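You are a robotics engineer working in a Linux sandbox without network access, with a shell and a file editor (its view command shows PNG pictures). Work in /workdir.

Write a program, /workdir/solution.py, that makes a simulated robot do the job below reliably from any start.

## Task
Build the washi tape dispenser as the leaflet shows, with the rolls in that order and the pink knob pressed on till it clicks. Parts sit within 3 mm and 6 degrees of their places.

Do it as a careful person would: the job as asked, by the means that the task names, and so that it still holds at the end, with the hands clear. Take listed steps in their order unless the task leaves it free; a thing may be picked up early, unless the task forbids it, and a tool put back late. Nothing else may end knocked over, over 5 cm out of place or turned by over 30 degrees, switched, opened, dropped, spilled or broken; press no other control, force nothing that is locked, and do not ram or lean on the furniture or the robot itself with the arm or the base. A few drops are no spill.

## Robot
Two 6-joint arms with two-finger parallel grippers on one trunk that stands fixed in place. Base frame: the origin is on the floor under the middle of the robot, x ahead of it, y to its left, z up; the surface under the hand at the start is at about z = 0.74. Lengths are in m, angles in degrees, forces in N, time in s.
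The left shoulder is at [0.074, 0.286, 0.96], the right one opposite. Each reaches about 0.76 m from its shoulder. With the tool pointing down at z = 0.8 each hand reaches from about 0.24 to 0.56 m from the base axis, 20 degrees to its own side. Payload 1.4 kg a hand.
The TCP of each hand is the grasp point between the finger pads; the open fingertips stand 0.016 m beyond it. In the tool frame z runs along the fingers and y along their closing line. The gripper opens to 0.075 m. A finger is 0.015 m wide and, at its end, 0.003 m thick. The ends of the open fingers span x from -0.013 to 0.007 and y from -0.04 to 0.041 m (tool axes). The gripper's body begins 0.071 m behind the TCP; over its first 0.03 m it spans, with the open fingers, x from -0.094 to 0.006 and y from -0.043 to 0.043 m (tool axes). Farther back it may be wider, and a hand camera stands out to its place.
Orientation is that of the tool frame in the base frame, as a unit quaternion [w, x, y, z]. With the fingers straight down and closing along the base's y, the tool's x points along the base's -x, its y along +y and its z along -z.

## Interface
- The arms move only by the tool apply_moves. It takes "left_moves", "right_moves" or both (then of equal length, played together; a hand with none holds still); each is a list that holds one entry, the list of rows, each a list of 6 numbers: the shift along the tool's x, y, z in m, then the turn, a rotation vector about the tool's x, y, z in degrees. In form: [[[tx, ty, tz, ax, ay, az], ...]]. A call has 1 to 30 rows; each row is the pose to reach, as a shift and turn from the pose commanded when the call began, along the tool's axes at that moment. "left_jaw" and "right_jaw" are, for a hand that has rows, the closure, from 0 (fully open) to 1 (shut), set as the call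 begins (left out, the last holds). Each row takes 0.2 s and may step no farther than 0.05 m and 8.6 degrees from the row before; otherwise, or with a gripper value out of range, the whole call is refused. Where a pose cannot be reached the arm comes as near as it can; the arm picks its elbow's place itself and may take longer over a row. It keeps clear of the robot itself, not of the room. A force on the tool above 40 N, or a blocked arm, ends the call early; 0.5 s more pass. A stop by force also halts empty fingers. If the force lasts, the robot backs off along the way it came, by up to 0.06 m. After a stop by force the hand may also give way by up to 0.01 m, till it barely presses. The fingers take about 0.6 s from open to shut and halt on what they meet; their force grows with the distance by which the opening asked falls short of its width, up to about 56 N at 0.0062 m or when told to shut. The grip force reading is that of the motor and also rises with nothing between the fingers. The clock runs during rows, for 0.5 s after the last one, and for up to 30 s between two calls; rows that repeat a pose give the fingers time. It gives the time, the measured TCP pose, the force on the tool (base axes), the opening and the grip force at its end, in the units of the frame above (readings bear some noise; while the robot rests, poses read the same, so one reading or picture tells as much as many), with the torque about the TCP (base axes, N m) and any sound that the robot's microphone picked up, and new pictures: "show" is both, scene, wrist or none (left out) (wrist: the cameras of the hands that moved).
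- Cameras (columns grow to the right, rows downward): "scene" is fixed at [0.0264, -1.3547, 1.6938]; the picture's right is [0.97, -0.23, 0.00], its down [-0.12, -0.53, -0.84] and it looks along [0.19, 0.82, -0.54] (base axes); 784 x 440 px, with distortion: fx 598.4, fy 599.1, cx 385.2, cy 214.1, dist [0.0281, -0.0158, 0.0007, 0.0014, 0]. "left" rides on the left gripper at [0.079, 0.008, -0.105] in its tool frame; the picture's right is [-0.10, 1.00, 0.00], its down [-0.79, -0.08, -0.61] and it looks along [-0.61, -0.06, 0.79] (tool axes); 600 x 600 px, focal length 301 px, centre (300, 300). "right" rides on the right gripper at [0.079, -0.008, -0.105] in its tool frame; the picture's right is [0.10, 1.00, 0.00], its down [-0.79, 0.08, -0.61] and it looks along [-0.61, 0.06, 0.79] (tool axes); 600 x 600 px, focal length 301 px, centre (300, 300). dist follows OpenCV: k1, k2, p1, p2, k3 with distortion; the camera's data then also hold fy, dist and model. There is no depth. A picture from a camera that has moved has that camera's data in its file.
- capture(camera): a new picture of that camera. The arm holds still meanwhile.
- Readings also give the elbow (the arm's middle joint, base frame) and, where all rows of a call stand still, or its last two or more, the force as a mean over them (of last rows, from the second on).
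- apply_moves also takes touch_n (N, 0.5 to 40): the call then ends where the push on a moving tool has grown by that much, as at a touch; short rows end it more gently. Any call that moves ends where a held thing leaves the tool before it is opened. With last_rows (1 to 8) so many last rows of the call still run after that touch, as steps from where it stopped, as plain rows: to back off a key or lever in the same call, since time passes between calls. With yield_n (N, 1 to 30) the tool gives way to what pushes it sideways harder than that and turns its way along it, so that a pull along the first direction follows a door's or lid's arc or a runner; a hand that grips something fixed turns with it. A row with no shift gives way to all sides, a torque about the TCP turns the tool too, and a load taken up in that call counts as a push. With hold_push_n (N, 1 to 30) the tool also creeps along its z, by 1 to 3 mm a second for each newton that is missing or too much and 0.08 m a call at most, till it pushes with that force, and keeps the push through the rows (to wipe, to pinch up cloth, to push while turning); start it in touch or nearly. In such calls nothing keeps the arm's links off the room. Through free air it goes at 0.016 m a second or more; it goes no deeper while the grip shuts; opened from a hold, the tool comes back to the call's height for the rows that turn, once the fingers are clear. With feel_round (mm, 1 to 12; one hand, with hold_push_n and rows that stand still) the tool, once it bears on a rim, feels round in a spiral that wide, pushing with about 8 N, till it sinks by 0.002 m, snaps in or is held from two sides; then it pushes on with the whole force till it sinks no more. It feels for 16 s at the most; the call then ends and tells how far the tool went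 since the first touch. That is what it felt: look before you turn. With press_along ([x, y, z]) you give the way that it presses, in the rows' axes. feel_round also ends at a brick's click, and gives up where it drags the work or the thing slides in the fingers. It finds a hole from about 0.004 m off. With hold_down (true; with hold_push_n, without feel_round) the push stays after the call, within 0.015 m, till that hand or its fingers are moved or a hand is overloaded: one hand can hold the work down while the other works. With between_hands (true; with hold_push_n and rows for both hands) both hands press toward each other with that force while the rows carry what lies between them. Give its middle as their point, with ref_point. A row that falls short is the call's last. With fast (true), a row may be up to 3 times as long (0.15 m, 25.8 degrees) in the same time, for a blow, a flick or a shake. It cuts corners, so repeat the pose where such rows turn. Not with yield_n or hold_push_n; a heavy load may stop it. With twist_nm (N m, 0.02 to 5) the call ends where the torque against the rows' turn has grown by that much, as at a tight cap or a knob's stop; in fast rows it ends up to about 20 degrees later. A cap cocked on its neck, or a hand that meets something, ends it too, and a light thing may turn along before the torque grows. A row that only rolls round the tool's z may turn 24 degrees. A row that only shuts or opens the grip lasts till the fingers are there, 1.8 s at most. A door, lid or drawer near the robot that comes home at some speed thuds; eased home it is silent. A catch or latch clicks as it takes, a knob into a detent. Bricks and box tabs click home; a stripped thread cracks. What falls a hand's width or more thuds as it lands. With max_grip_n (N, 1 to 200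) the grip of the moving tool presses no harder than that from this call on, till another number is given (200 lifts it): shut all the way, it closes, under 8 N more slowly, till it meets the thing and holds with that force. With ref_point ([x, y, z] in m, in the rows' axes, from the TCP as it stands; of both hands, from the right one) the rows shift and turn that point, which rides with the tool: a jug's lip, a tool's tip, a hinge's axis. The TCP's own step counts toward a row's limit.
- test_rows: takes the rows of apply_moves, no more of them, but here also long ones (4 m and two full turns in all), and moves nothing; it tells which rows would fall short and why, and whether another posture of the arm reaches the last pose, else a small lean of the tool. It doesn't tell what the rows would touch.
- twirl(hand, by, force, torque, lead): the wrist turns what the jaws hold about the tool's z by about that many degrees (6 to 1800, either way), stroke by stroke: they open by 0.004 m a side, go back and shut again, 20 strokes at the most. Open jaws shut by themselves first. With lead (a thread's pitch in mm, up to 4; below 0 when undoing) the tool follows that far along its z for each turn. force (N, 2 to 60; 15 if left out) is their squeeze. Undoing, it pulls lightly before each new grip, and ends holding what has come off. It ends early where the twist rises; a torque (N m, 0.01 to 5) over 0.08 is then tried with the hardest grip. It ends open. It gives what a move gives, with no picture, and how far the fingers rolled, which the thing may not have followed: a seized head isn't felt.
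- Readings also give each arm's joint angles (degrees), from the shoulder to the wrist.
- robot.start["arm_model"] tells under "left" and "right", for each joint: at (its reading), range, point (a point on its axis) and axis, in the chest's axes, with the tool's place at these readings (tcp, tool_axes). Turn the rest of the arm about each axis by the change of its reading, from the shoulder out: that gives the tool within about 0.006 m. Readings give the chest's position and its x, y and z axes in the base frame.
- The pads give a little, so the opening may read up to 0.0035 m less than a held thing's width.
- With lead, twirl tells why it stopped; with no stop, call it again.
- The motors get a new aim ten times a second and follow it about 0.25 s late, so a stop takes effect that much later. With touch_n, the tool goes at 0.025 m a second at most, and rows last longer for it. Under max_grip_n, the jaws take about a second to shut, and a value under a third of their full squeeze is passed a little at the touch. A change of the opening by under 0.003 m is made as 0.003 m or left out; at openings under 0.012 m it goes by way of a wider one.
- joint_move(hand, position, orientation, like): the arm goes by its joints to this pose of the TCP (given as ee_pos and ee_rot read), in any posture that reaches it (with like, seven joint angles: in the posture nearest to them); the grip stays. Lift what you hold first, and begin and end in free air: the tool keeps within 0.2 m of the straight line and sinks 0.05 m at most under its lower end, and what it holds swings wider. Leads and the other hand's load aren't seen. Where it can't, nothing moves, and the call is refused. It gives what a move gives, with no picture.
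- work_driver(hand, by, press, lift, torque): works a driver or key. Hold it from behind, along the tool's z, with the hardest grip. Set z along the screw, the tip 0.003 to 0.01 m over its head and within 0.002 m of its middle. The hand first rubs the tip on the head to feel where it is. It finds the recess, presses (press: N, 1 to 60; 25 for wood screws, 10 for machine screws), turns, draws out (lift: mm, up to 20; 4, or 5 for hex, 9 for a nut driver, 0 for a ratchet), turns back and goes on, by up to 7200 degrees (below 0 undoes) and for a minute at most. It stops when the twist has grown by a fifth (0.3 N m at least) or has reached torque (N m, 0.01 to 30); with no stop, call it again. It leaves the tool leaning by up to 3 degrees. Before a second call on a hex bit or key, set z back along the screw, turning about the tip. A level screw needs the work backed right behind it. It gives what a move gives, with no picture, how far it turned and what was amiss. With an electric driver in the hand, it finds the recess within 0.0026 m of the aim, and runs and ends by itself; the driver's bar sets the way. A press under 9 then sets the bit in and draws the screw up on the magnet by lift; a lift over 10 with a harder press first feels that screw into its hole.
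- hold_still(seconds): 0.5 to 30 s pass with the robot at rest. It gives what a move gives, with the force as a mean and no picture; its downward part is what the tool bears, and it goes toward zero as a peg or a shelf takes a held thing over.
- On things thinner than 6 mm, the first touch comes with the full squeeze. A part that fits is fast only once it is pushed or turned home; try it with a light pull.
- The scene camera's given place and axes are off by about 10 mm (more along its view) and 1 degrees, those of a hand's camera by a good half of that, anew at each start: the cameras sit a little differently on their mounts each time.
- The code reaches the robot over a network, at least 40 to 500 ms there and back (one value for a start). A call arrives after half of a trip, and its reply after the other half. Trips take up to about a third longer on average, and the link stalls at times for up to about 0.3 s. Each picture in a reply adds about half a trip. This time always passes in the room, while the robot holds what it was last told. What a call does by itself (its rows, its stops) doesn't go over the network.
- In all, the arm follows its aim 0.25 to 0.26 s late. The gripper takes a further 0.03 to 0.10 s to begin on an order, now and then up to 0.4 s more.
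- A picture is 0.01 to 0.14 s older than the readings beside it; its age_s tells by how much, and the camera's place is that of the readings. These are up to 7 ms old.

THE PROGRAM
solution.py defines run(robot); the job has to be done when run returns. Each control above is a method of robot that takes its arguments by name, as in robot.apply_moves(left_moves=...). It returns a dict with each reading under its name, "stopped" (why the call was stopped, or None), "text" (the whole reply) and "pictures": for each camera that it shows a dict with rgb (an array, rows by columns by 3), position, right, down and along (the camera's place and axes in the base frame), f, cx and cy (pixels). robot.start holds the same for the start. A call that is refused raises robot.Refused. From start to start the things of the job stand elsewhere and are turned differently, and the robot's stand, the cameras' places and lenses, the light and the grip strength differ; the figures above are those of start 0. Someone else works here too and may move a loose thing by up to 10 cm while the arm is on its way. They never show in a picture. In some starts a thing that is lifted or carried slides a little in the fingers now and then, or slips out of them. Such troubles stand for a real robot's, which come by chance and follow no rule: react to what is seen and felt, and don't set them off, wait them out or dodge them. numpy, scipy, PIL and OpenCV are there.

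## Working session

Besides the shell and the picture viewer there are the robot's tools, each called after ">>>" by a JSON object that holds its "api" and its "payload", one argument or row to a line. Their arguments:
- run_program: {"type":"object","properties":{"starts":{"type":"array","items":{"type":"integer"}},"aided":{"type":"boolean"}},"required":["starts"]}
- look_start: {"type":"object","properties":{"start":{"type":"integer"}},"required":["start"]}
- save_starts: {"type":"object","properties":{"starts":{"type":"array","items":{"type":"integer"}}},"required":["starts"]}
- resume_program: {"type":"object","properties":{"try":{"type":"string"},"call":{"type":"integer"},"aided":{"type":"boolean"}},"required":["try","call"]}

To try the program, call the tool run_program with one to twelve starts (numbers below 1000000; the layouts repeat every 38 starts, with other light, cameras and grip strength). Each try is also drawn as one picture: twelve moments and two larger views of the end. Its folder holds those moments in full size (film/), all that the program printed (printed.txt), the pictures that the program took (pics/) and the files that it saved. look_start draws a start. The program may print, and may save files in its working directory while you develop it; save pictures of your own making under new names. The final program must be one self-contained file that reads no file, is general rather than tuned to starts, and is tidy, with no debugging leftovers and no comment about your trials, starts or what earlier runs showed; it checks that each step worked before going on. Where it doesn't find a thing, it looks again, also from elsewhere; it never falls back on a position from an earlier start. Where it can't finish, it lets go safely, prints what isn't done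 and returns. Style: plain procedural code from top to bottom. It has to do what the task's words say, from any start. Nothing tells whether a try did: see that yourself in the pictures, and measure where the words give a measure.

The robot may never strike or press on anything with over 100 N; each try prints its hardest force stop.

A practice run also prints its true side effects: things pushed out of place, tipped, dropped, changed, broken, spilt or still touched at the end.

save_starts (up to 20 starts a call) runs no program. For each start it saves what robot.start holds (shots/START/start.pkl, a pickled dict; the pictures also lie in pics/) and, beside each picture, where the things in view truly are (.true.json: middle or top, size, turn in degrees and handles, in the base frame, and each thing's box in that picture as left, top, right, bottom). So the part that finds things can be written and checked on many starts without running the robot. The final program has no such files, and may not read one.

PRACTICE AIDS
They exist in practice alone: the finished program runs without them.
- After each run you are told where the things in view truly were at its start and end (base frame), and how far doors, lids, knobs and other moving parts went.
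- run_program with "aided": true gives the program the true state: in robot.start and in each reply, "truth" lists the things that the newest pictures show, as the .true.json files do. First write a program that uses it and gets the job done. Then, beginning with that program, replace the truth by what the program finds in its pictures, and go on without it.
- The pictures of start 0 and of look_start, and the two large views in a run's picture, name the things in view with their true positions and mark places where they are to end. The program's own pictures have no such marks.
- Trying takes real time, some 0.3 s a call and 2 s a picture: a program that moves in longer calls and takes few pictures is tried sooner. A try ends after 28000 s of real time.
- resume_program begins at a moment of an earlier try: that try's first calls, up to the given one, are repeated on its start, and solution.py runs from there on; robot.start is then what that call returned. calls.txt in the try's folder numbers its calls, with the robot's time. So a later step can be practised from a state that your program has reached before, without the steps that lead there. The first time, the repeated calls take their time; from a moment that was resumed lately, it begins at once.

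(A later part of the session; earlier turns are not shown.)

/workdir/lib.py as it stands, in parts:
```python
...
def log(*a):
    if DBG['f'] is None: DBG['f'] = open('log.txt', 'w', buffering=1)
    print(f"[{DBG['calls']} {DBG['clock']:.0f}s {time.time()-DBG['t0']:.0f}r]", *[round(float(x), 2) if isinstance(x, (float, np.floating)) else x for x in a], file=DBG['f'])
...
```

```bash
cd /workdir; cat show.py; cat runs/052_start271/calls.txt | sed -n '325,350p' | cut -c1-150; python3 show.py 052_start271 3 0.8 88 89 90 91 92 93
```

```text
import sys,pickle,cv2,numpy as np,os
# show.py run cols scale n[:x0,y0,x1,y1] ...
run,cols,sc=sys.argv[1],int(sys.argv[2]),float(sys.argv[3]); ims=[]
for a in sys.argv[4:]:
    n,*c=a.split(':'); raw=n.endswith('r'); n=int(n.rstrip('r')); im=cv2.imread(f'runs/{run}/v{n:03d}.jpg'); im=(255*(im/255.)**0.75).astype(np.uint8)
    im=cv2.resize(im,None,fx=sc,fy=sc,interpolation=cv2.INTER_CUBIC if sc>1 else cv2.INTER_AREA)
    if os.path.exists(f'runs/{run}/v{n:03d}.fit') and not raw:
        f=open(f'runs/{run}/v{n:03d}.fit','rb')
        while True:
            try: uv,good=pickle.load(f)
            except EOFError: break
            for u,g in zip(uv,good): cv2.circle(im,tuple(((599.5-u)*sc*16-8).astype(int).tolist()),12 if sc>1 else 6,(0,255,0) if g else (0,0,255),-1,cv2.LINE_AA,4)
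    if c:
        x0,y0,x1,y1=[int(int(v)*sc) for v in c[0].split(',')]; im=im[y0:y1,x0:x1].copy()
    cv2.putText(im,str(n),(4,18),0,0.6,(255,255,0),2); ims.append(im)
H=max(i.shape[0] for i in ims); W=max(i.shape[1] for i in ims)
ims=[cv2.copyMakeBorder(i,0,H-i.shape[0],0,W-i.shape[1],0) for i in ims]
while len(ims)%cols: ims.append(0*ims[0])
cv2.imwrite('v/m.jpg',np.vstack([np.hstack(ims[i:i+cols]) for i in range(0,len(ims),cols)]),[1,90])
325 796.9 s apply_moves
326 798.5 s apply_moves
327 800.0 s apply_moves
328 801.1 s apply_moves
329 802.9 s apply_moves
330 804.0 s apply_moves
331 806.2 s apply_moves
332 807.3 s apply_moves
333 809.4 s apply_moves
334 810.5 s apply_moves
335 812.8 s apply_moves
336 813.9 s apply_moves
337 816.0 s apply_moves
338 817.7 s apply_moves
339 818.9 s apply_moves
340 821.1 s apply_moves
341 822.2 s apply_moves
342 824.0 s apply_moves
343 825.1 s apply_moves
344 830.3 s apply_moves
345 831.9 s apply_moves
346 833.0 s apply_moves
347 834.9 s apply_moves
348 836.0 s apply_moves
349 838.0 s apply_moves
350 839.1 s apply_moves
```

```bash
cd /workdir; grep -n "VIEW" runs/052_start271/log.txt | awk '{print $1,$2,$5,$6}' | sed -n '78,97p' | tr '\n' ';'; python3 show.py 052_start271 3 0.8 86 88 89 90 92 93
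```

```text
336:[304 751s 77 left;339:[307 758s 78 left;343:[309 764s 79 left;348:[312 768s 80 left;354:[315 776s 81 left;356:[317 779s 82 left;360:[323 793s 83 left;363:[325 797s 84 left;367:[328 801s 85 left;372:[330 804s 86 left;375:[332 807s 87 left;378:[334 810s 88 left;382:[336 814s 89 left;386:[339 819s 90 left;389:[341 822s 91 left;392:[343 825s 92 left;396:[346 833s 93 right;399:[348 836s 94 left;402:[350 839s 95 right;405:[352 842s 96 left;
```

View /workdir/v/m.jpg

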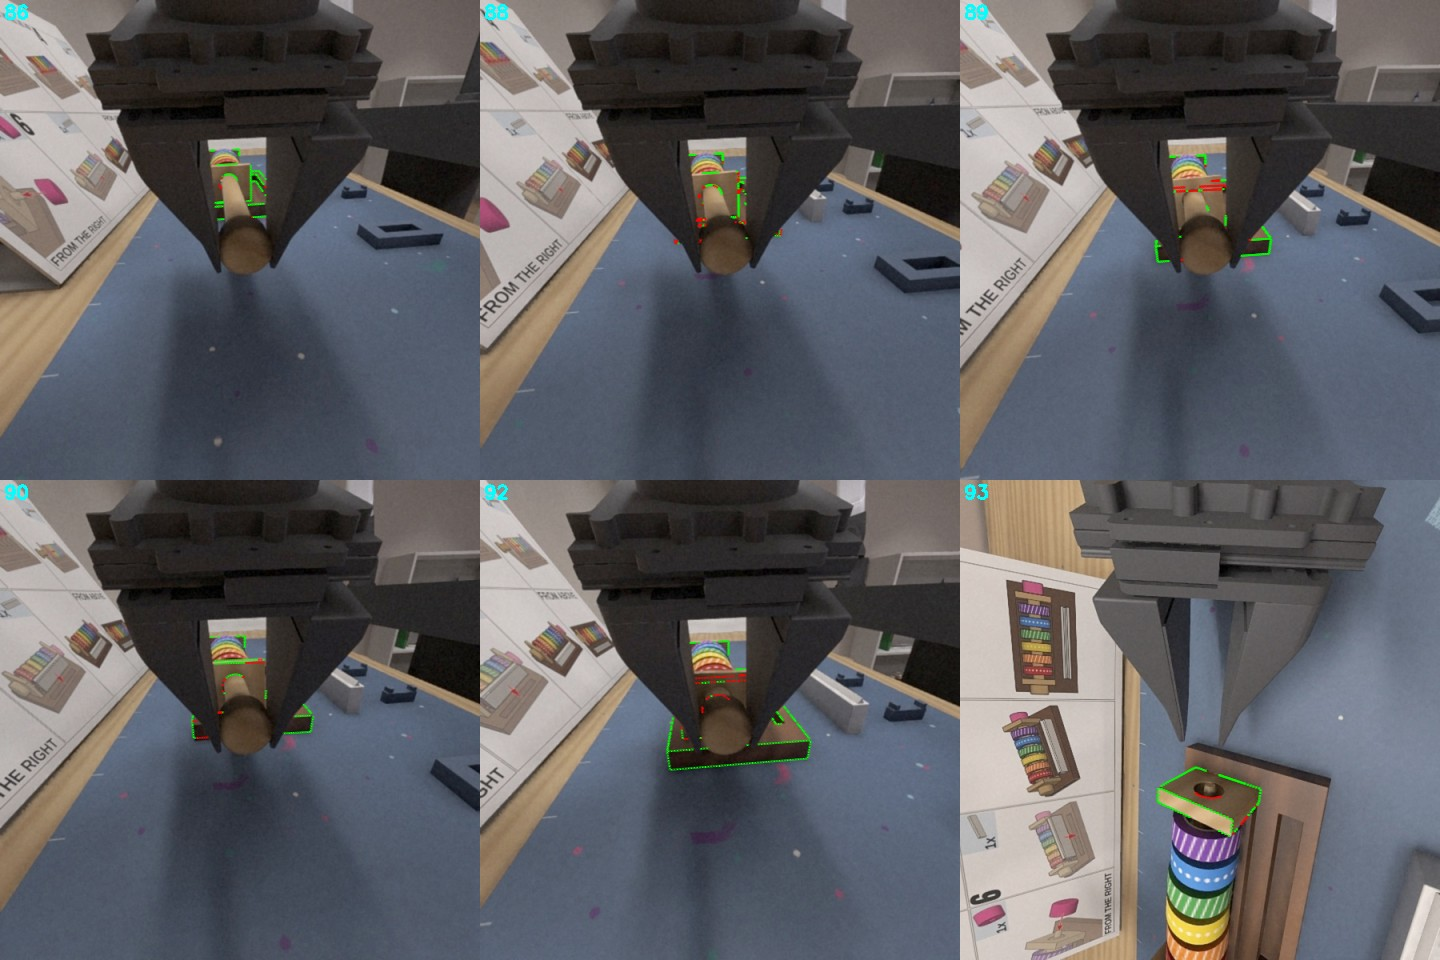

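```bash
cd /workdir; python3 show.py 052_start271 4 2.0 85:200,150,420,360 86:200,150,420,360 87:200,150,420,360 88:200,150,420,360 89:200,150,420,360 92:200,150,420,360 93r:200,280,420,490 97r:200,280,420,490 103r:200,280,420,490 104:200,150,420,360 123r:200,280,420,490 124:200,150,420,360
```

```text
(no output)
```

View /workdir/v/m.jpg

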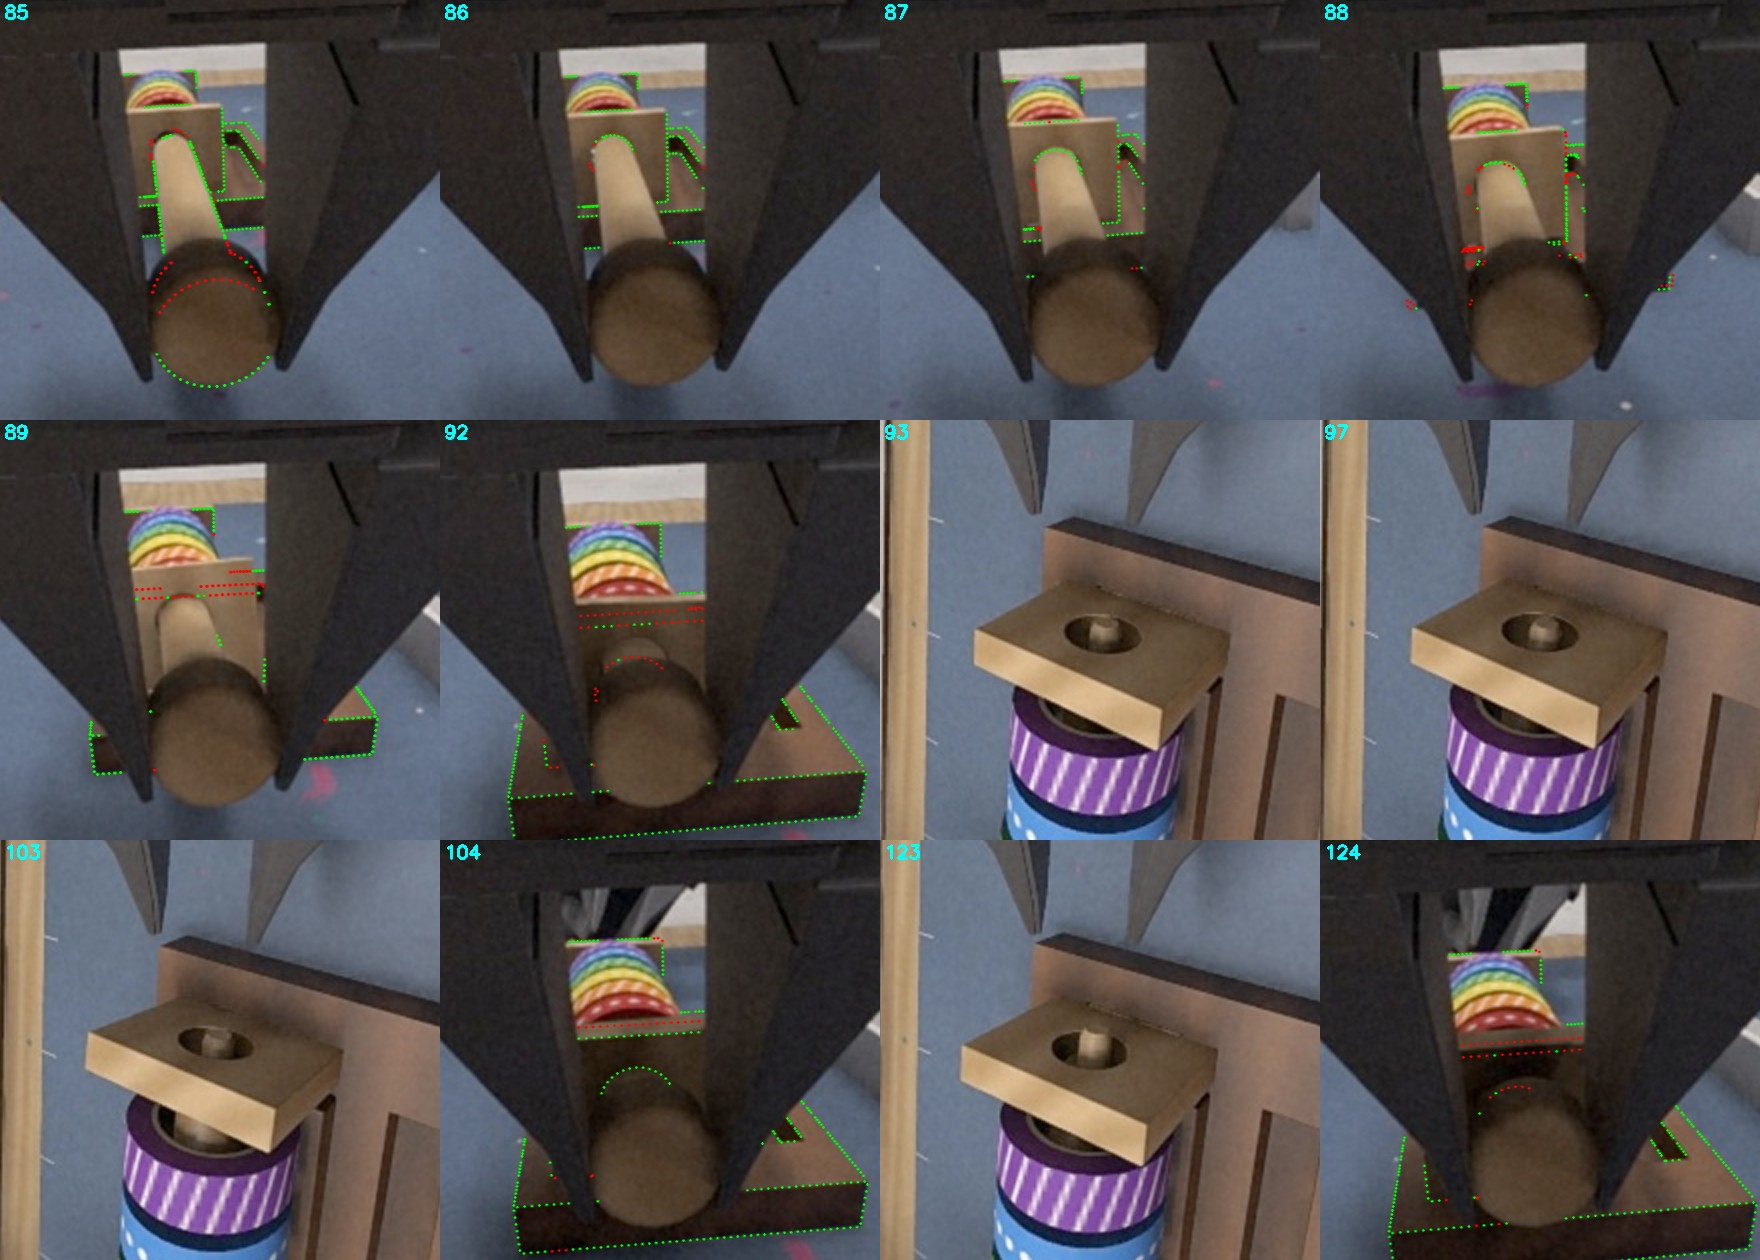

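```bash
cd /workdir; python3 show.py 052_start271 3 2.4 82r:180,130,420,380 83r:180,130,420,380 84r:180,130,420,380 82:180,130,420,380 83:180,130,420,380 84:180,130,420,380; cat src/e_vision.py
```

```text
# ---------------------------------------------------------------- seeing

def view_from(picture, hand):
    arm = arms[hand]
    image = cv2.GaussianBlur(picture["rgb"].astype(np.float32), (0, 0), 0.6)
    return dict(image=image, f=picture["f"], centre=np.array([picture["cx"], picture["cy"]]) - 0.5, hand=hand,
                q=arm["q"], width=arm["width"], camera=tool(hand) @ arm["mount"])


def snap(robot, hand):
    """A view from the hand's camera, taken with the arm at rest."""
    for _ in range(4):
        before = arms[hand]["motors"]
        reply = send(robot, hand, [arms[hand]["aim"]], rest=0, show="wrist")
        if abs(arms[hand]["motors"] - before).max() < 0.4 * DEG:
            break
        log("still moving", (arms[hand]["motors"] - before) / DEG)
    return log_view(view_from(reply["pictures"][hand], hand))


def pixels(view, points):
    """Pixels of points given in the camera's frame."""
    return points[..., :2] / np.maximum(points[..., 2:], MM) * view["f"] + view["centre"]


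def rays_through(view, uv):
    rays = np.c_[(uv - view["centre"]) / view["f"], np.ones(len(uv))] @ view["camera"][:3, :3].T
    return rays / np.linalg.norm(rays, axis=1, keepdims=True)


def in_picture(view, uv, border=0):
    return ((uv >= border) & (uv <= np.array(view["image"].shape[1::-1]) - 1 - border)).all(-1)


def sample(image, uv):
    uv = np.clip(np.rint(uv), 0, np.array(image.shape[1::-1]) - 1).astype(int)
    return image[uv[..., 1], uv[..., 0]]


def surroundings(view, *without):
    """What else the view shows: the room, the camera's own hand and the other arm."""
    hand = view["hand"]
    other = arms[OTHER[hand]]
    own = hand_scene(tool_at(hand, view["q"]), view["width"])[:2] + [(PALM[:1], tool_at(hand, view["q"]))]
    return [item for item in room(*without) if item[0] is not LEAFLET_ROOM] + own + hand_scene(tool(OTHER[hand]), other["width"])


def edges(view, solids, T, others, gap=2 * MM):
    """Points on the edges that should show, their normals in the picture and the step of log colour across them."""
    X, eye = inv(view["camera"]) @ T, view["camera"][:3, 3]
    points, tangents = outline(solids, gap, inv(X)[:3, 3])
    seen = carry(X, points)
    uv = pixels(view, seen)
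    along = pixels(view, carry(X, points + 0.1 * MM * tangents)) - uv
    length = np.linalg.norm(along, axis=1)
    spaced = np.diff(np.floor(np.cumsum(np.minimum(length * gap / (0.1 * MM) / 2, 1)) + 0.5), prepend=0) > 0
    keep = spaced & (seen[:, 2] > 0.03) & in_picture(view, uv, 4) & (length * seen[:, 2] > 0.02 * MM * view["f"])
    points, seen, uv, normals = points[keep], seen[keep], uv[keep], along[keep, ::-1] * [-1, 1] / length[keep, None]
    scene = [(solids, T)] + others
    keep = cast(scene, eye, rays_through(view, uv))[0] > np.linalg.norm(seen, axis=1) - MM
    points, uv, normals = points[keep], uv[keep], normals[keep]
    beside = uv + np.array([-3, -0.75, 0.75, 3])[:, None, None] * normals
    rays = rays_through(view, beside.reshape(-1, 2))
    depth, colour, owner = cast(scene, eye, rays)
    x, y, z = carry(inv(tool_at(view["hand"], view["q"])), eye + rays * np.minimum(depth, 1)[:, None]).T
    colour -= 1.3 * ((owner == 0) & (view["width"] < 0.02) & (abs(y) < 0.01) & (abs(x + 0.04) < 0.03) & (abs(z) < 0.025))[:, None]
    steps = np.diff(colour.reshape(4, -1, 3), axis=0)
    size = np.linalg.norm(steps, axis=2)
    keep = (size[1] > 0.25) & (size[[0, 2]].max(0) < 0.5 * size[1]) & (owner.reshape(4, -1)[1:3] == 0).any(0)
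    return points[keep], normals[keep], steps[1, keep]


def edge_hits(view, uv, normals, steps, reach):
    """Along each normal: where the picture has steps of the expected kind, and how strong they are."""
    offsets = np.arange(-reach - 1, reach + 2.0)
    profile = 0
    for aside in (-1.5, 0, 1.5):
        line = (uv + aside * normals[:, ::-1] * [1, -1])[:, None] + offsets[:, None] * normals[:, None]
        profile += cv2.remap(view["image"], line.astype(np.float32), None, cv2.INTER_LINEAR, borderMode=cv2.BORDER_REPLICATE) / 3
    level = cv2.blur(profile, (9, 1), borderType=cv2.BORDER_REPLICATE)[:, 1:-1] if reach > 5 else profile.mean(1, keepdims=True)
    change = (profile[:, 2:] - profile[:, :-2]) / (level + 8)
    wanted = steps - 0.8 * steps.mean(1, keepdims=True)
    wanted /= np.linalg.norm(wanted, axis=1, keepdims=True)
    size = np.linalg.norm(change, axis=2)
    strength = np.sqrt(np.maximum(np.einsum("nlc,nc->nl", change, wanted), 0) * size)
    a, b, c = strength[:, :-2], strength[:, 1:-1], strength[:, 2:]
    peak = (b > a) & (b >= c) & (b > 0.06) & (b > 0.45 * size[:, 1:-1])
    return (offsets[2:-2] + peak * 0.5 * (a - c) / np.minimum(a - 2 * b + c, -1e-6),
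            np.minimum(peak * b / (0.35 * np.linalg.norm(steps, axis=1, keepdims=True)), 1))


def fit(view, solids, expected, others, spread, axes=np.eye(4), reaches=(14, 6, 3), start=None):
    """Moves a model onto its edges in the picture. The spread (mm, degrees) about the expected pose is along the axes.

    Returns the pose and the share of its edges that were found.
    """
    turned = np.kron(np.eye(2), axes[:3, :3].T @ expected[:3, :3])
    prior = turned.T @ np.diag((np.array(spread) * ([MM] * 3 + [DEG] * 3)) ** -2.0) @ turned
    T = expected if start is None else start
    to_camera = inv(view["camera"])
    for reach in reaches:
        points, normals, steps = edges(view, solids, T, others)
        if len(points) < 10:
            return expected, 0.0
        uv = pixels(view, carry(to_camera @ T, points))
        places, strengths = edge_hits(view, uv, normals, steps, reach)
        each = np.arange(len(points))
        for width in np.geomspace(0.7 * reach, max(1, reach / 6), 6):
            X = to_camera @ T
            seen = carry(X, points)
            misses = places - ((pixels(view, seen) - uv) * normals).sum(1, keepdims=True)
            scores = strengths / (1 + (misses / width) ** 2) ** 2
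            best = scores.argmax(1)
            miss, weight = misses[each, best], scores[each, best] / width**2
            pull = np.c_[normals, -(normals * seen[:, :2]).sum(1) / seen[:, 2]] * view["f"] / seen[:, 2:] @ X[:3, :3]
            J = np.c_[pull, np.cross(points, pull)]
            T = T @ pose(np.linalg.solve(J.T @ (J * weight[:, None]) + prior, J.T @ (weight * miss) - prior @ unpose(inv(expected) @ T)))
    good = (abs(miss) < 1.2) & (strengths[each, best] > 0.2)
    log_fit(view, T, points, good)
    return T, float(good.mean())


def edge_scores(view, solids, T, candidates, others):
    """For many poses near T, how well the model's edges lie on the picture's."""
    level = np.log(cv2.GaussianBlur(view["image"], (0, 0), 2.4) + 10)
    slopes = np.stack([cv2.Sobel(level, -1, 1, 0), cv2.Sobel(level, -1, 0, 1)], -1).reshape(*level.shape[:2], 6) / 8
    points, normals, steps = edges(view, solids, T, others, 5 * MM)
    wanted = (steps[:, :, None] * normals[:, None]).reshape(-1, 6) / np.linalg.norm(steps, axis=1, keepdims=True)
    return np.concatenate([np.clip((sample(slopes, pixels(view, carry(batch, points))) * wanted).sum(2), 0, 0.07).sum(1)
                           for batch in np.array_split(inv(view["camera"]) @ candidates, len(candidates) // 500 + 1)])


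def best_of(view, solids, T, candidates, others):
    scores = edge_scores(view, solids, T, candidates, others)
    return candidates[scores.argmax()] if scores.any() else T


def levels(view):
    """The picture's log colours, with its colour cast taken out by the board's known colour."""
    if "levels" not in view:
        level = np.log(view["image"] + 5)
        uv = np.mgrid[10:600:20, 10:600:20].reshape(2, -1).T
        bare = abs(cast(surroundings(view), view["camera"][:3, 3], rays_through(view, uv))[1] - np.log(SLATE)).max(1) < 0.01
        if bare.sum() > 40:
            off = np.median(sample(level, uv[bare]) - np.log(np.array(SLATE) + 5), 0)
            level -= np.clip(off - off.mean(), -0.1, 0.1).astype(np.float32)
        view["levels"] = level
    return view["levels"]


def likeness(view, colour, shade=0.0):
    """For each pixel, from 0 to 1, how well it suits this colour; shade lets darker pixels pass."""
    if (colour, shade) not in view:
        own = np.log(np.array(colour, np.float32) + 5)
        strength = np.linalg.norm(own - own.mean())
        hue = (own - own.mean()) / strength
        difference = levels(view) - own
        brightness = difference.mean(2)
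        along, across = difference @ hue, difference @ np.cross(hue, np.ones(3, np.float32) / 3**0.5)
        tint = (along / max(0.16, 0.42 * strength)) ** 2 + (across / 0.17) ** 2
        darkest = {WHITE: -0.85, WOOD: -1.6}.get(colour, -1.3) - shade
        view[colour, shade] = (brightness > darkest) * (brightness < (0.3 if colour == WALNUT else 0.6)) / (1 + tint**3)
    return view[colour, shade]


def coloured(view, what, T, others):
    """The share of the thing that is in sight, and how well that part has its colour."""
    uv = pixels(view, carry(inv(view["camera"]) @ T, what["inner"][:150]))
    rays = rays_through(view, uv)
    _, colour, owner = cast([(what["solids"], T)] + others, view["camera"][:3, 3], rays)
    tint = colour - np.log(what["colour"])
    seen = in_picture(view, uv) & (owner == 0)
    own = seen & (np.ptp(tint, axis=1) < 0.01)
    if own.sum() < 6:
        return seen.mean(), 0.0
    return seen.mean(), np.average(sample(likeness(view, what["colour"], 0.6), uv[own]), weights=np.exp(3 * tint[own, 0]))


def guesses(view, what, rest, yaws, count):
    """Scores and poses, best first, at which the outline of a resting thing would enclose its colour in the picture."""
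    match, eye = likeness(view, what["colour"]), view["camera"][:3, 3]
    size = what["inner"].std(0).max()
    stride = 3 if size < 0.04 else 4
    near = cv2.blur(match, (9, 9)) > 0.2
    if what["hollow"]:
        near = cv2.morphologyEx(near.astype(np.uint8), cv2.MORPH_CLOSE, np.ones((91, 91), np.uint8)) > 0
    uv = np.argwhere(cv2.dilate(near.astype(np.uint8), np.ones((11, 11), np.uint8))[::stride, ::stride])[:, ::-1] * stride
    rays = rays_through(view, uv)
    rays = rays[rays[:, 2] < -0.25]
    spots = eye + rays * ((rest[2, 3] - eye[2]) / rays[:, 2:])
    spots += rays * (-BOARD_THICKNESS / rays[:, 2] * ~on_board(spots, 8 * MM))[:, None]
    spots = spots[may_lie(what, spots, eye)]
    spots = spots[::len(spots) // 4000 + 1]
    heights = what["inner"] @ rest[2, :3]
    probes = what["inner"][heights > (np.percentile(heights, 75) if what["hollow"] or what["colour"] == WHITE else -1)][:60]
    around = np.array([np.cos(np.arange(16) * np.pi / 8), np.sin(np.arange(16) * np.pi / 8)])
    corners = np.vstack([body["corners"] for body in what["solids"]])
    to_camera, found, chosen = inv(view["camera"]), [], []
    centres = carry(to_camera, spots)[:, None]
    for turned in rz(yaws) @ rest:
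        R = to_camera[:3, :3] @ turned[:3, :3]
        score = sample(match, pixels(view, centres + probes @ R.T)).mean(1)
        likely = np.flatnonzero(score > 0.4)
        rim = pixels(view, centres[likely] + corners @ R.T)
        ring = np.take_along_axis(rim, (rim @ around).argmax(1)[..., None], 1) + 3.5 * around.T
        score = score[likely] - 0.8 * np.where(in_picture(view, ring), sample(match, ring), 0.5).mean(1)
        found += [(score[k], shift(*(spots[likely[k]] - turned[:3, 3])) @ turned) for k in np.argsort(-score)[:30]]
    for score, T in sorted(found, key=lambda item: -item[0]):
        if score > 0.35 and len(chosen) < count and all(np.linalg.norm((T - U)[:3, 3]) > 2 * size for _, U in chosen):
            chosen.append((score, T))
    return chosen


def on_board(spots, margin=0.0):
    """Whether these points are over the board; all are, as long as its place is not known."""
    boards = [T for solids, T in fixtures if solids is BOARD]
    return outside(BOARD[0], carry(inv(boards[0]), spots) * [1, 1, 0] - [0, 0, 7 * MM]) < margin if boards else spots[:, 0] > 0


def may_lie(what, spots, eye):
    """Whether a thing may be seen at these points: not behind the leaflet, and on the board if it looks like the table."""
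    x, y = spots[:, 0], spots[:, 1]
    if what is BASE:
        return (x > 0.3) & (x < 0.72) & (abs(y) < 0.35)
    if what["colour"] == WOOD:
        return on_board(spots, 5 * MM)
    far = np.linalg.norm(spots - eye, axis=1)
    hidden = cast([item for item in fixtures if item[0] is LEAFLET_ROOM], eye, (spots - eye) / far[:, None])[0] < far
    return (x > 0.15) & (x < 0.85) & (abs(y) < 0.7) & ~hidden


def turned_round(view, name, T):
    """The knob and the lying bar look much the same either way round. Returns the other way's pose if that is the true one."""
    X = inv(view["camera"]) @ T
    eye, t = inv(X)[:3, 3], np.arange(24) * 15 * DEG
    if name == "knob" and abs(eye[1]) > 0.25 * np.linalg.norm(eye):
        rings = [np.c_[r * np.cos(t), np.full(24, 8.75 * np.sign(eye[1])), r * np.sin(t)] * MM for r in (1.5, 8)]
        middle, around = [np.median(sample(view["image"], pixels(view, carry(X, ring))).sum(1)) for ring in rings]
        if (middle < 0.78 * around) == (eye[1] < 0):
            return T @ rz(180)
    if name == "bar" and T[2, 2] < 0.7:
        (_, share), (other, other_share) = [fit(view, LYING_BAR, U, surroundings(view, name), (2, 2, 1, 2, 2, 2), reaches=(5, 3))
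                                            for U in (T, T @ shift(z=5.5 * MM) @ rx(180))]
        log("ridge", share, other_share)
        if other_share > share + 0.08:
            return other
    return None
```

View /workdir/v/m.jpg

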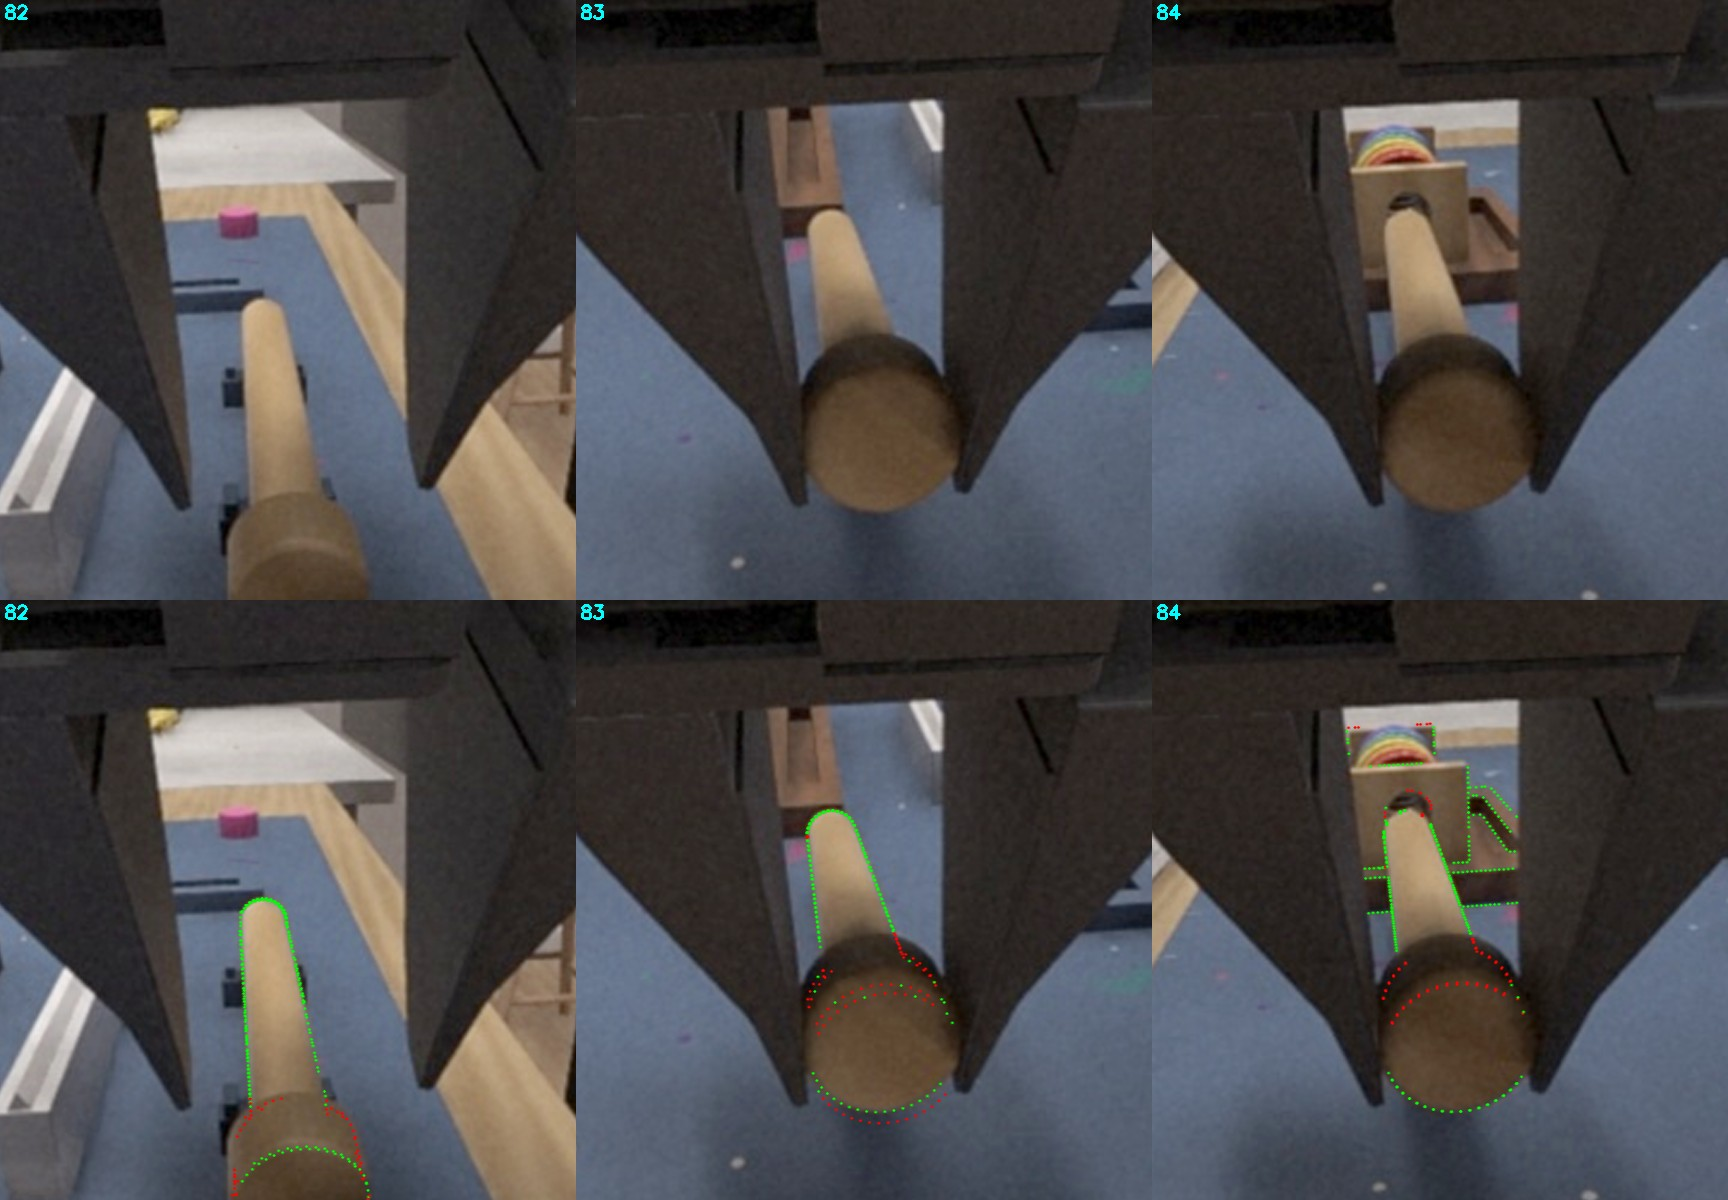

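```bash
cd /workdir; cat > st_dowel.py <<'E'
import glob,re,sys,numpy as np
for r in sys.argv[1:]:
  for d in sorted(glob.glob(f'runs/{r}_*')):
    L=open(d+'/log.txt').read().split('\n')
    idx=[i for i,l in enumerate(L) if 'plan dowel' in l]
    if not idx: continue
    i0=idx[-1]; seg=L[i0:]
    j=[i for i,l in enumerate(seg) if 'plan knob' in l or 'plan bar' in l]
    seg=seg[:j[0]] if j else seg
    def arr(l,k=0): return np.array(re.findall(r'\[([^\]]*)\]',l)[1+k].split(),float)
    m=[arr(l,1) for l in seg if 'measure dowel' in l]
    g=[(float(l.split('dowel')[1].split()[0]),'wide' in l,arr(l)) for l in seg if ' grip ' in l]
    tot=np.zeros(6); sh=[]
    k=0
    while k<len(g):
        s,_,a=g[k]; k+=1
        if k<len(g) and g[k][1]:
            if g[k][0]>s+0.08: s,_,a=g[k]
            k+=1
        sh.append(s)
        if s>0.6: tot+=a
    at=[arr(l) for l in seg if 'dowel at 0 ' in l]
    pg=[l.split('peg')[1].split()[0] for l in seg if ' peg ' in l]
    n=sum('dowel at' in l for l in seg)-len(at)
    print(d[5:],'meas',np.round(np.sum(m,0),1) if m else '-','grip',np.round(tot[[0,1,2,4]],1),np.round(sh,2),'n',n,len(at),'y',at[-1][1] if at else '-',pg[-3:])
E
python3 st_dowel.py 049 051 052
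```

```text
049_start190 meas [ 1.2 -1.3 -0.4] grip [ 0.6 -0.3 -0.6  0.3] [0.85 0.83 0.89] n 7 1 y 0.0 ['3.16']
049_start212 meas [0.4 2.1 1. ] grip [-1.3 -0.5  4.2 -0.6] [0.71 0.78 0.86] n 7 1 y -0.32 ['2.33']
049_start215 meas [ 1.7 -1.8  0.1] grip [-0.6 -0.4 -0.7 -0.2] [0.77 0.8  0.74] n 9 1 y 0.26 ['2.74']
049_start217 meas [ 1.8 -1.5 -0.6] grip [ 0.3 -0.1 -0.5  0.2] [0.82 0.81 0.75] n 7 1 y -0.53 ['2.59']
049_start218 meas [ 0.3 -2.7 -0.9] grip [ 0.6  0.5 -1.3  0.4] [0.7  0.82 0.81] n 8 1 y 0.65 ['2.12']
049_start219 meas [ 3.4 -7.6  1.3] grip [ 0.5 -0.2 -1.2 -0.1] [0.82 0.76 0.7 ] n 9 2 y -0.58 ['0.8', '2.63']
049_start220 meas [1.8 2.4 2.1] grip [-2.4  0.   5.3 -0.3] [0.71 0.82 0.83] n 7 1 y -1.25 ['2.89']
049_start221 meas [0.8 0.4 0.6] grip [-1.9 -0.2  1.3  0.3] [0.68 0.82 0.86] n 8 1 y -1.17 ['2.48']
049_start224 meas [-0.3 -1.6  1.2] grip [ 1.2 -0.4 -1.5 -2.3] [0.56 0.77 0.71 0.39 0.47 0.51 0.36] n 26 0 y - []
049_start226 meas [1.1 1.9 1.8] grip [-2.  -0.2  4.3 -0.3] [0.66 0.86 0.9 ] n 7 1 y 0.37 ['2.88']
049_start227 meas [ 1.  -1.9 -0.7] grip [ 0.4 -0.1 -1.8  0.4] [0.81 0.7  0.76] n 7 1 y 0.18 ['3.23']
051_start214 meas [ 1.9 -1.9 -0.5] grip [-0.2  0.3  0.   0.2] [0.84 0.8  0.84] n 8 1 y 0.22 ['2.43']
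051_start221 meas [0.7 1.1 1.2] grip [-1.5 -0.3  2.3  0.2] [0.65 0.69 0.78] n 7 1 y -0.41 ['2.58']
051_start224 meas [ 1.8 -0.9  0.3] grip [-0.4 -0.5 -0.4  0.2] [0.71 0.65 0.71] n 9 1 y -0.89 ['2.15']
051_start231 meas [1.6 1.7 1. ] grip [-1.3 -0.1  3.5 -0.4] [0.83 0.86 0.91] n 9 1 y -0.41 ['2.37']
051_start243 meas [ 0.2 -1.2 -0.6] grip [-0.2  0.1  0.5 -0. ] [0.66 0.83 0.8 ] n 7 1 y -0.37 ['2.75']
051_start248 meas [1.2 0.5 0.6] grip [-0.5  0.2  1.3 -0.1] [0.84 0.81 0.81] n 7 1 y 0.48 ['2.75']
051_start251 meas [ 3.7 -2.7  0.1] grip [ 0.2 -0.5 -1.3  0.2] [0.78 0.68 0.72] n 16 1 y 4.63 ['1.26']
051_start252 meas [2.  0.4 1.7] grip [-1.2 -0.3  2.   0.3] [0.63 0.66 0.69] n 8 1 y 1.27 ['3.11']
051_start257 meas [ 3.4 -2.5 -0.5] grip [-0.2  0.  -1.2  0.2] [0.86 0.77 0.79] n 8 1 y 0.85 ['2.77']
051_start258 meas [1.2 1.2 0.6] grip [-1.8  0.   1.2  0.5] [0.86 0.84 0.83] n 7 2 y 0.34 ['1.05', '1.49']
051_start260 meas [1.4 1.6 1.7] grip [-1.2 -0.1  3.6 -0.6] [0.69 0.81 0.84] n 7 1 y 0.12 ['2.96']
051_start265 meas [ 0.5 -2.9 -0.8] grip [ 0.1  0.2 -0.4  0.1] [0.7  0.82 0.86] n 7 1 y -0.18 ['3.03']
052_start267 meas [ 1.6 -3.3 -0.4] grip [-1.5  0.3  0.5 -0.2] [0.79 0.66 0.71] n 9 1 y 0.3 ['2.53']
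052_start268 meas [1.2 2.6 1.7] grip [-1.6 -0.2  4.8 -0.3] [0.67 0.81 0.82] n 7 1 y -1.38 ['2.71']
052_start270 meas [ 2.2 -3.  -0. ] grip [ 0.6 -0.2 -2.5 -0.1] [0.74 0.75 0.67] n 8 1 y 2.71 ['2.42']
052_start271 meas [ 0.9 -7.4 -4.2] grip [-3.9 -1.1  3.2 -0.3] [0.77 0.69 0.71 0.37 0.41 0.4  0.35 0.29 0.4 ] n 8 16 y -5.04 ['1.06', '1.06', '1.2']
052_start273 meas [0.8 2.5 1.5] grip [-1.5 -0.3  4.5 -0.4] [0.7  0.85 0.77] n 7 1 y 0.24 ['2.48']
052_start274 meas [ 2.2 -1.6  0.4] grip [-0.   0.2 -0.5  0.1] [0.8  0.78 0.7 ] n 13 11 y 2.23 ['1.07', '1.13', '2.02']
052_start275 meas [ 0.9 -2.1 -0.7] grip [ 0.2 -0.  -0.4  0.1] [0.6  0.74 0.79] n 7 1 y 0.58 ['2.74']
052_start276 meas [ 2.5 -0.4  0.3] grip [-1.7  0.6 -0.   0.5] [0.65 0.73 0.76] n 11 1 y 0.54 ['2.81']
052_start277 meas [ 0.1 -2.  -0.9] grip [ 1.1 -0.4 -0.8  0.1] [0.69 0.82 0.84] n 7 1 y 0.05 ['2.7']
052_start278 meas [ 2.  -2.9 -1.3] grip [ 0.7 -0.3 -1.6  0.3] [0.76 0.79 0.73] n 7 1 y 0.24 ['2.41']
052_start279 meas [ 0.3 -4.  -0.6] grip [ 0.6 -0.5 -2.1  0.3] [0.78 0.63 0.76 0.76] n 8 1 y 0.04 ['2.73']
052_start297 meas [1.9 1.8 1.2] grip [-2.  -0.1  5.  -0.4] [0.81 0.88 0.89] n 7 1 y -0.3 ['2.18']
```

```bash
cd /workdir; cat off.py; cat src/z_debug.py; cat > sh_dowel.py <<'E'
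import glob,re,sys,cv2,numpy as np
ims=[]
for r in sys.argv[1:]:
  for d in sorted(glob.glob(f'runs/{r}_*')):
    L=open(d+'/log.txt').read().split('\n')
    idx=[i for i,l in enumerate(L) if 'dowel at 0.16' in l]
    if not idx: continue
    v=[l for l in L[:idx[0]] if 'VIEW' in l][-3]
    n=int(v.split('VIEW')[1].split()[0])
    im=cv2.imread(f'{d}/v{n:03d}.jpg')[200:365,240:375]
    im=(255*(im/255.)**0.7).astype(np.uint8)
    im=cv2.resize(im,None,fx=1.7,fy=1.7,interpolation=cv2.INTER_CUBIC)
    cv2.putText(im,d[5:].replace('start','')+f' {n}',(2,14),0,0.5,(255,255,0),1); ims.append(im)
while len(ims)%8: ims.append(0*ims[0])
cv2.imwrite('v/m.jpg',np.vstack([np.hstack(ims[i:i+8]) for i in range(0,len(ims),8)]),[1,90])
E
python3 sh_dowel.py 051 052
```

```text
import os,sys
exec(open('/workdir/lib.py').read())
FITS=[]
def log(*a):
    if VERB: print(*[round(float(x),2) if isinstance(x,(float,np.floating)) else x for x in a])
VERB=False
def log_fit(view,T,points,good): FITS.append((view,pixels(view,carry(inv(view['camera'])@T,points)),good))
KINDS={"base": BASE, "dowel": DOWEL, "left cheek": CHEEK, "right cheek": CHEEK, "bar": BAR, "knob": KNOB, **ROLLS}
def load(run,n,state=True):
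    s=pickle.load(open(f'/workdir/runs/{run}/v{n:03d}.pkl','rb')); v=s['view']
    v['image']=np.ascontiguousarray(cv2.imread(f'/workdir/runs/{run}/v{n:03d}.jpg')[::-1,::-1,::-1]).astype(np.float32)
    if state:
        things.clear(); things.update({k:dict(dict(on=None,tried=[])|t,kind=KINDS[k]) for k,t in s['things'].items()})
        arms.clear(); arms.update({h:dict(a,views=[]) for h,a in s['arms'].items()})
        fixtures[:]=[(globals()[k],T) for k,T in s['fixtures']]
    return v
def pic(view,sc=1,crop=None,fits=True,im=None):
    im=view['image'] if im is None else im
    im=(255*(im[::-1,::-1,::-1].clip(0,255)/255.)**0.75).astype(np.uint8); im=cv2.resize(im,None,fx=sc,fy=sc,interpolation=cv2.INTER_CUBIC if sc>1 else cv2.INTER_AREA)
    for v,uv,good in FITS if fits else []:
        if v is view:
            for u,g in zip(uv,good): cv2.circle(im,tuple(((599.5-u)*sc*16-8).astype(int).tolist()),12 if sc>1 else 6,(0,255,0) if g else (0,0,255),-1,cv2.LINE_AA,4)
    if crop: x0,y0,x1,y1=[int(c*sc) for c in crop]; im=im[y0:y1,x0:x1]
    return im
def sheet(ims,cols):
    H=max(i.shape[0] for i in ims); W=max(i.shape[1] for i in ims)
    ims=[cv2.copyMakeBorder(i,0,H-i.shape[0],0,W-i.shape[1],0) for i in ims]
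    while len(ims)%cols: ims.append(0*ims[0])
    cv2.imwrite('/workdir/v/m.jpg',np.vstack([np.hstack(ims[i:i+cols]) for i in range(0,len(ims),cols)]),[1,90])

LAY=pickle.load(open('/workdir/layouts.pkl','rb'))
def layout(k):
    load('010_start0',19)
    for a in arms.values(): a.update(true_foot=a['foot'],offsets=np.zeros(6),q=a['park'],width=0.075)
    L=LAY[k]; get=lambda n:[t for t in L if t['name']==n]
    d=get('dowel')[0]['centre']; B=shift(d[0]+.163,d[1],BOARD_TOP); del fixtures[2:]
    for t in things.values(): t.update(on=None,pose=None)
    place_base(B); fixtures[3:]=[(LEAFLET_ROOM,B@shift(0.16,0,-.006))]
    things['dowel']['pose']=B@shift(-.163,0,.021); fixtures.append((DOWEL_RESTS,where('dowel')))
    for h in HANDS: things[h+' cheek']['pose']=B@shift(-.136,.17*SIDE[h],.033); fixtures.append((CHEEK_HOLDER,where(h+' cheek')))
    def tilt(t): return ry(-t['tilt'])
    for n,t in zip(ROLLS,get('patterned roll')): things[n]['pose']=shift(*t['centre'])@tilt(t)@rx(-90)
    for t in get('end knob'): things['knob']['pose']=shift(*t['centre'][:2],t['centre'][2]+.001)@tilt(t)@rx(-90)
    for t in get('tear bar'): things['bar']['pose']=shift(*t['centre'][:2],t['centre'][2]-.002*(t['tilt']<10))@rz(t['yaw']+90)@ry(t['tilt'])


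# DEBUG
import pickle, time, os
np.set_printoptions(precision=2, suppress=True, linewidth=200)
DBG = dict(n=0, f=None, t0=time.time(), clock=0, calls=0, truth={})
def log(*a):
    if DBG['f'] is None: DBG['f'] = open('log.txt', 'w', buffering=1)
    print(f"[{DBG['calls']} {DBG['clock']:.0f}s {time.time()-DBG['t0']:.0f}r]", *[round(float(x), 2) if isinstance(x, (float, np.floating)) else x for x in a], file=DBG['f'])
def log_reply(hand, reply):
    DBG['clock'] = reply['clock']
    extra = [l for l in reply['text'].split('\n') if not l.startswith(('left_', 'right_', 'chest', 'clock', 'left joints allow', 'right joints allow', 'stops so far'))]
    if extra: log('TEXT', hand, extra)
    a = arms[hand]
    with open('moves.txt', 'a') as f: print(DBG['calls'], hand, *np.r_[a['motors'] / DEG, (a['aim'] - a['motors']) / DEG, a['force'], reply[hand + '_torque'], tool(hand)[:3, 3] / MM, a['width'] / MM, reply[hand + '_grasp_force']].round(2), file=f)
def log_view(view):
    view['n'] = DBG['n']; DBG['n'] += 1
    log('VIEW', view['n'], view['hand'])
    cv2.imwrite(f"v{view['n']:03d}.jpg", view['image'][::-1, ::-1, ::-1].clip(0, 255).astype(np.uint8), [1, 95])
    state = dict(view={k: v for k, v in view.items() if k != 'image'}, things={n: {k: v for k, v in t.items() if k != 'kind'} for n, t in things.items()},
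                 arms={h: {k: v for k, v in a.items() if k != 'views'} for h, a in arms.items()}, fixtures=[([k for k, v in globals().items() if v is s][0], T) for s, T in fixtures], calls=DBG['calls'])
    pickle.dump(state, open(f"v{view['n']:03d}.pkl", 'wb'))
    return view
def log_fit(view, T, points, good):
    if 'n' not in view: return
    with open(f"v{view['n']:03d}.fit", 'ab') as f: pickle.dump((pixels(view, carry(inv(view['camera']) @ T, points)), good), f)
def dp(T): return unpose(T) / ([MM] * 3 + [DEG] * 3)
def dump_state():
    pickle.dump(dict(things={n: {k: v for k, v in t.items() if k != 'kind'} for n, t in things.items()}, arms={h: {k: v for k, v in a.items() if k != 'views'} for h, a in arms.items()},
                fixtures=[([k for k, v in globals().items() if v is s][0], T) for s, T in fixtures]), open(f"state{DBG['calls']:03d}.pkl", 'wb'))
    log('STATE', DBG['calls'])
class Counting:
    def __init__(s, r): s.r = r; s.start = r.start; s.Refused = r.Refused
    def __getattr__(s, k):
        f = getattr(s.r, k)
        def g(*a, **b):
            DBG['calls'] += 1
            return f(*a, **b)
        return g
```

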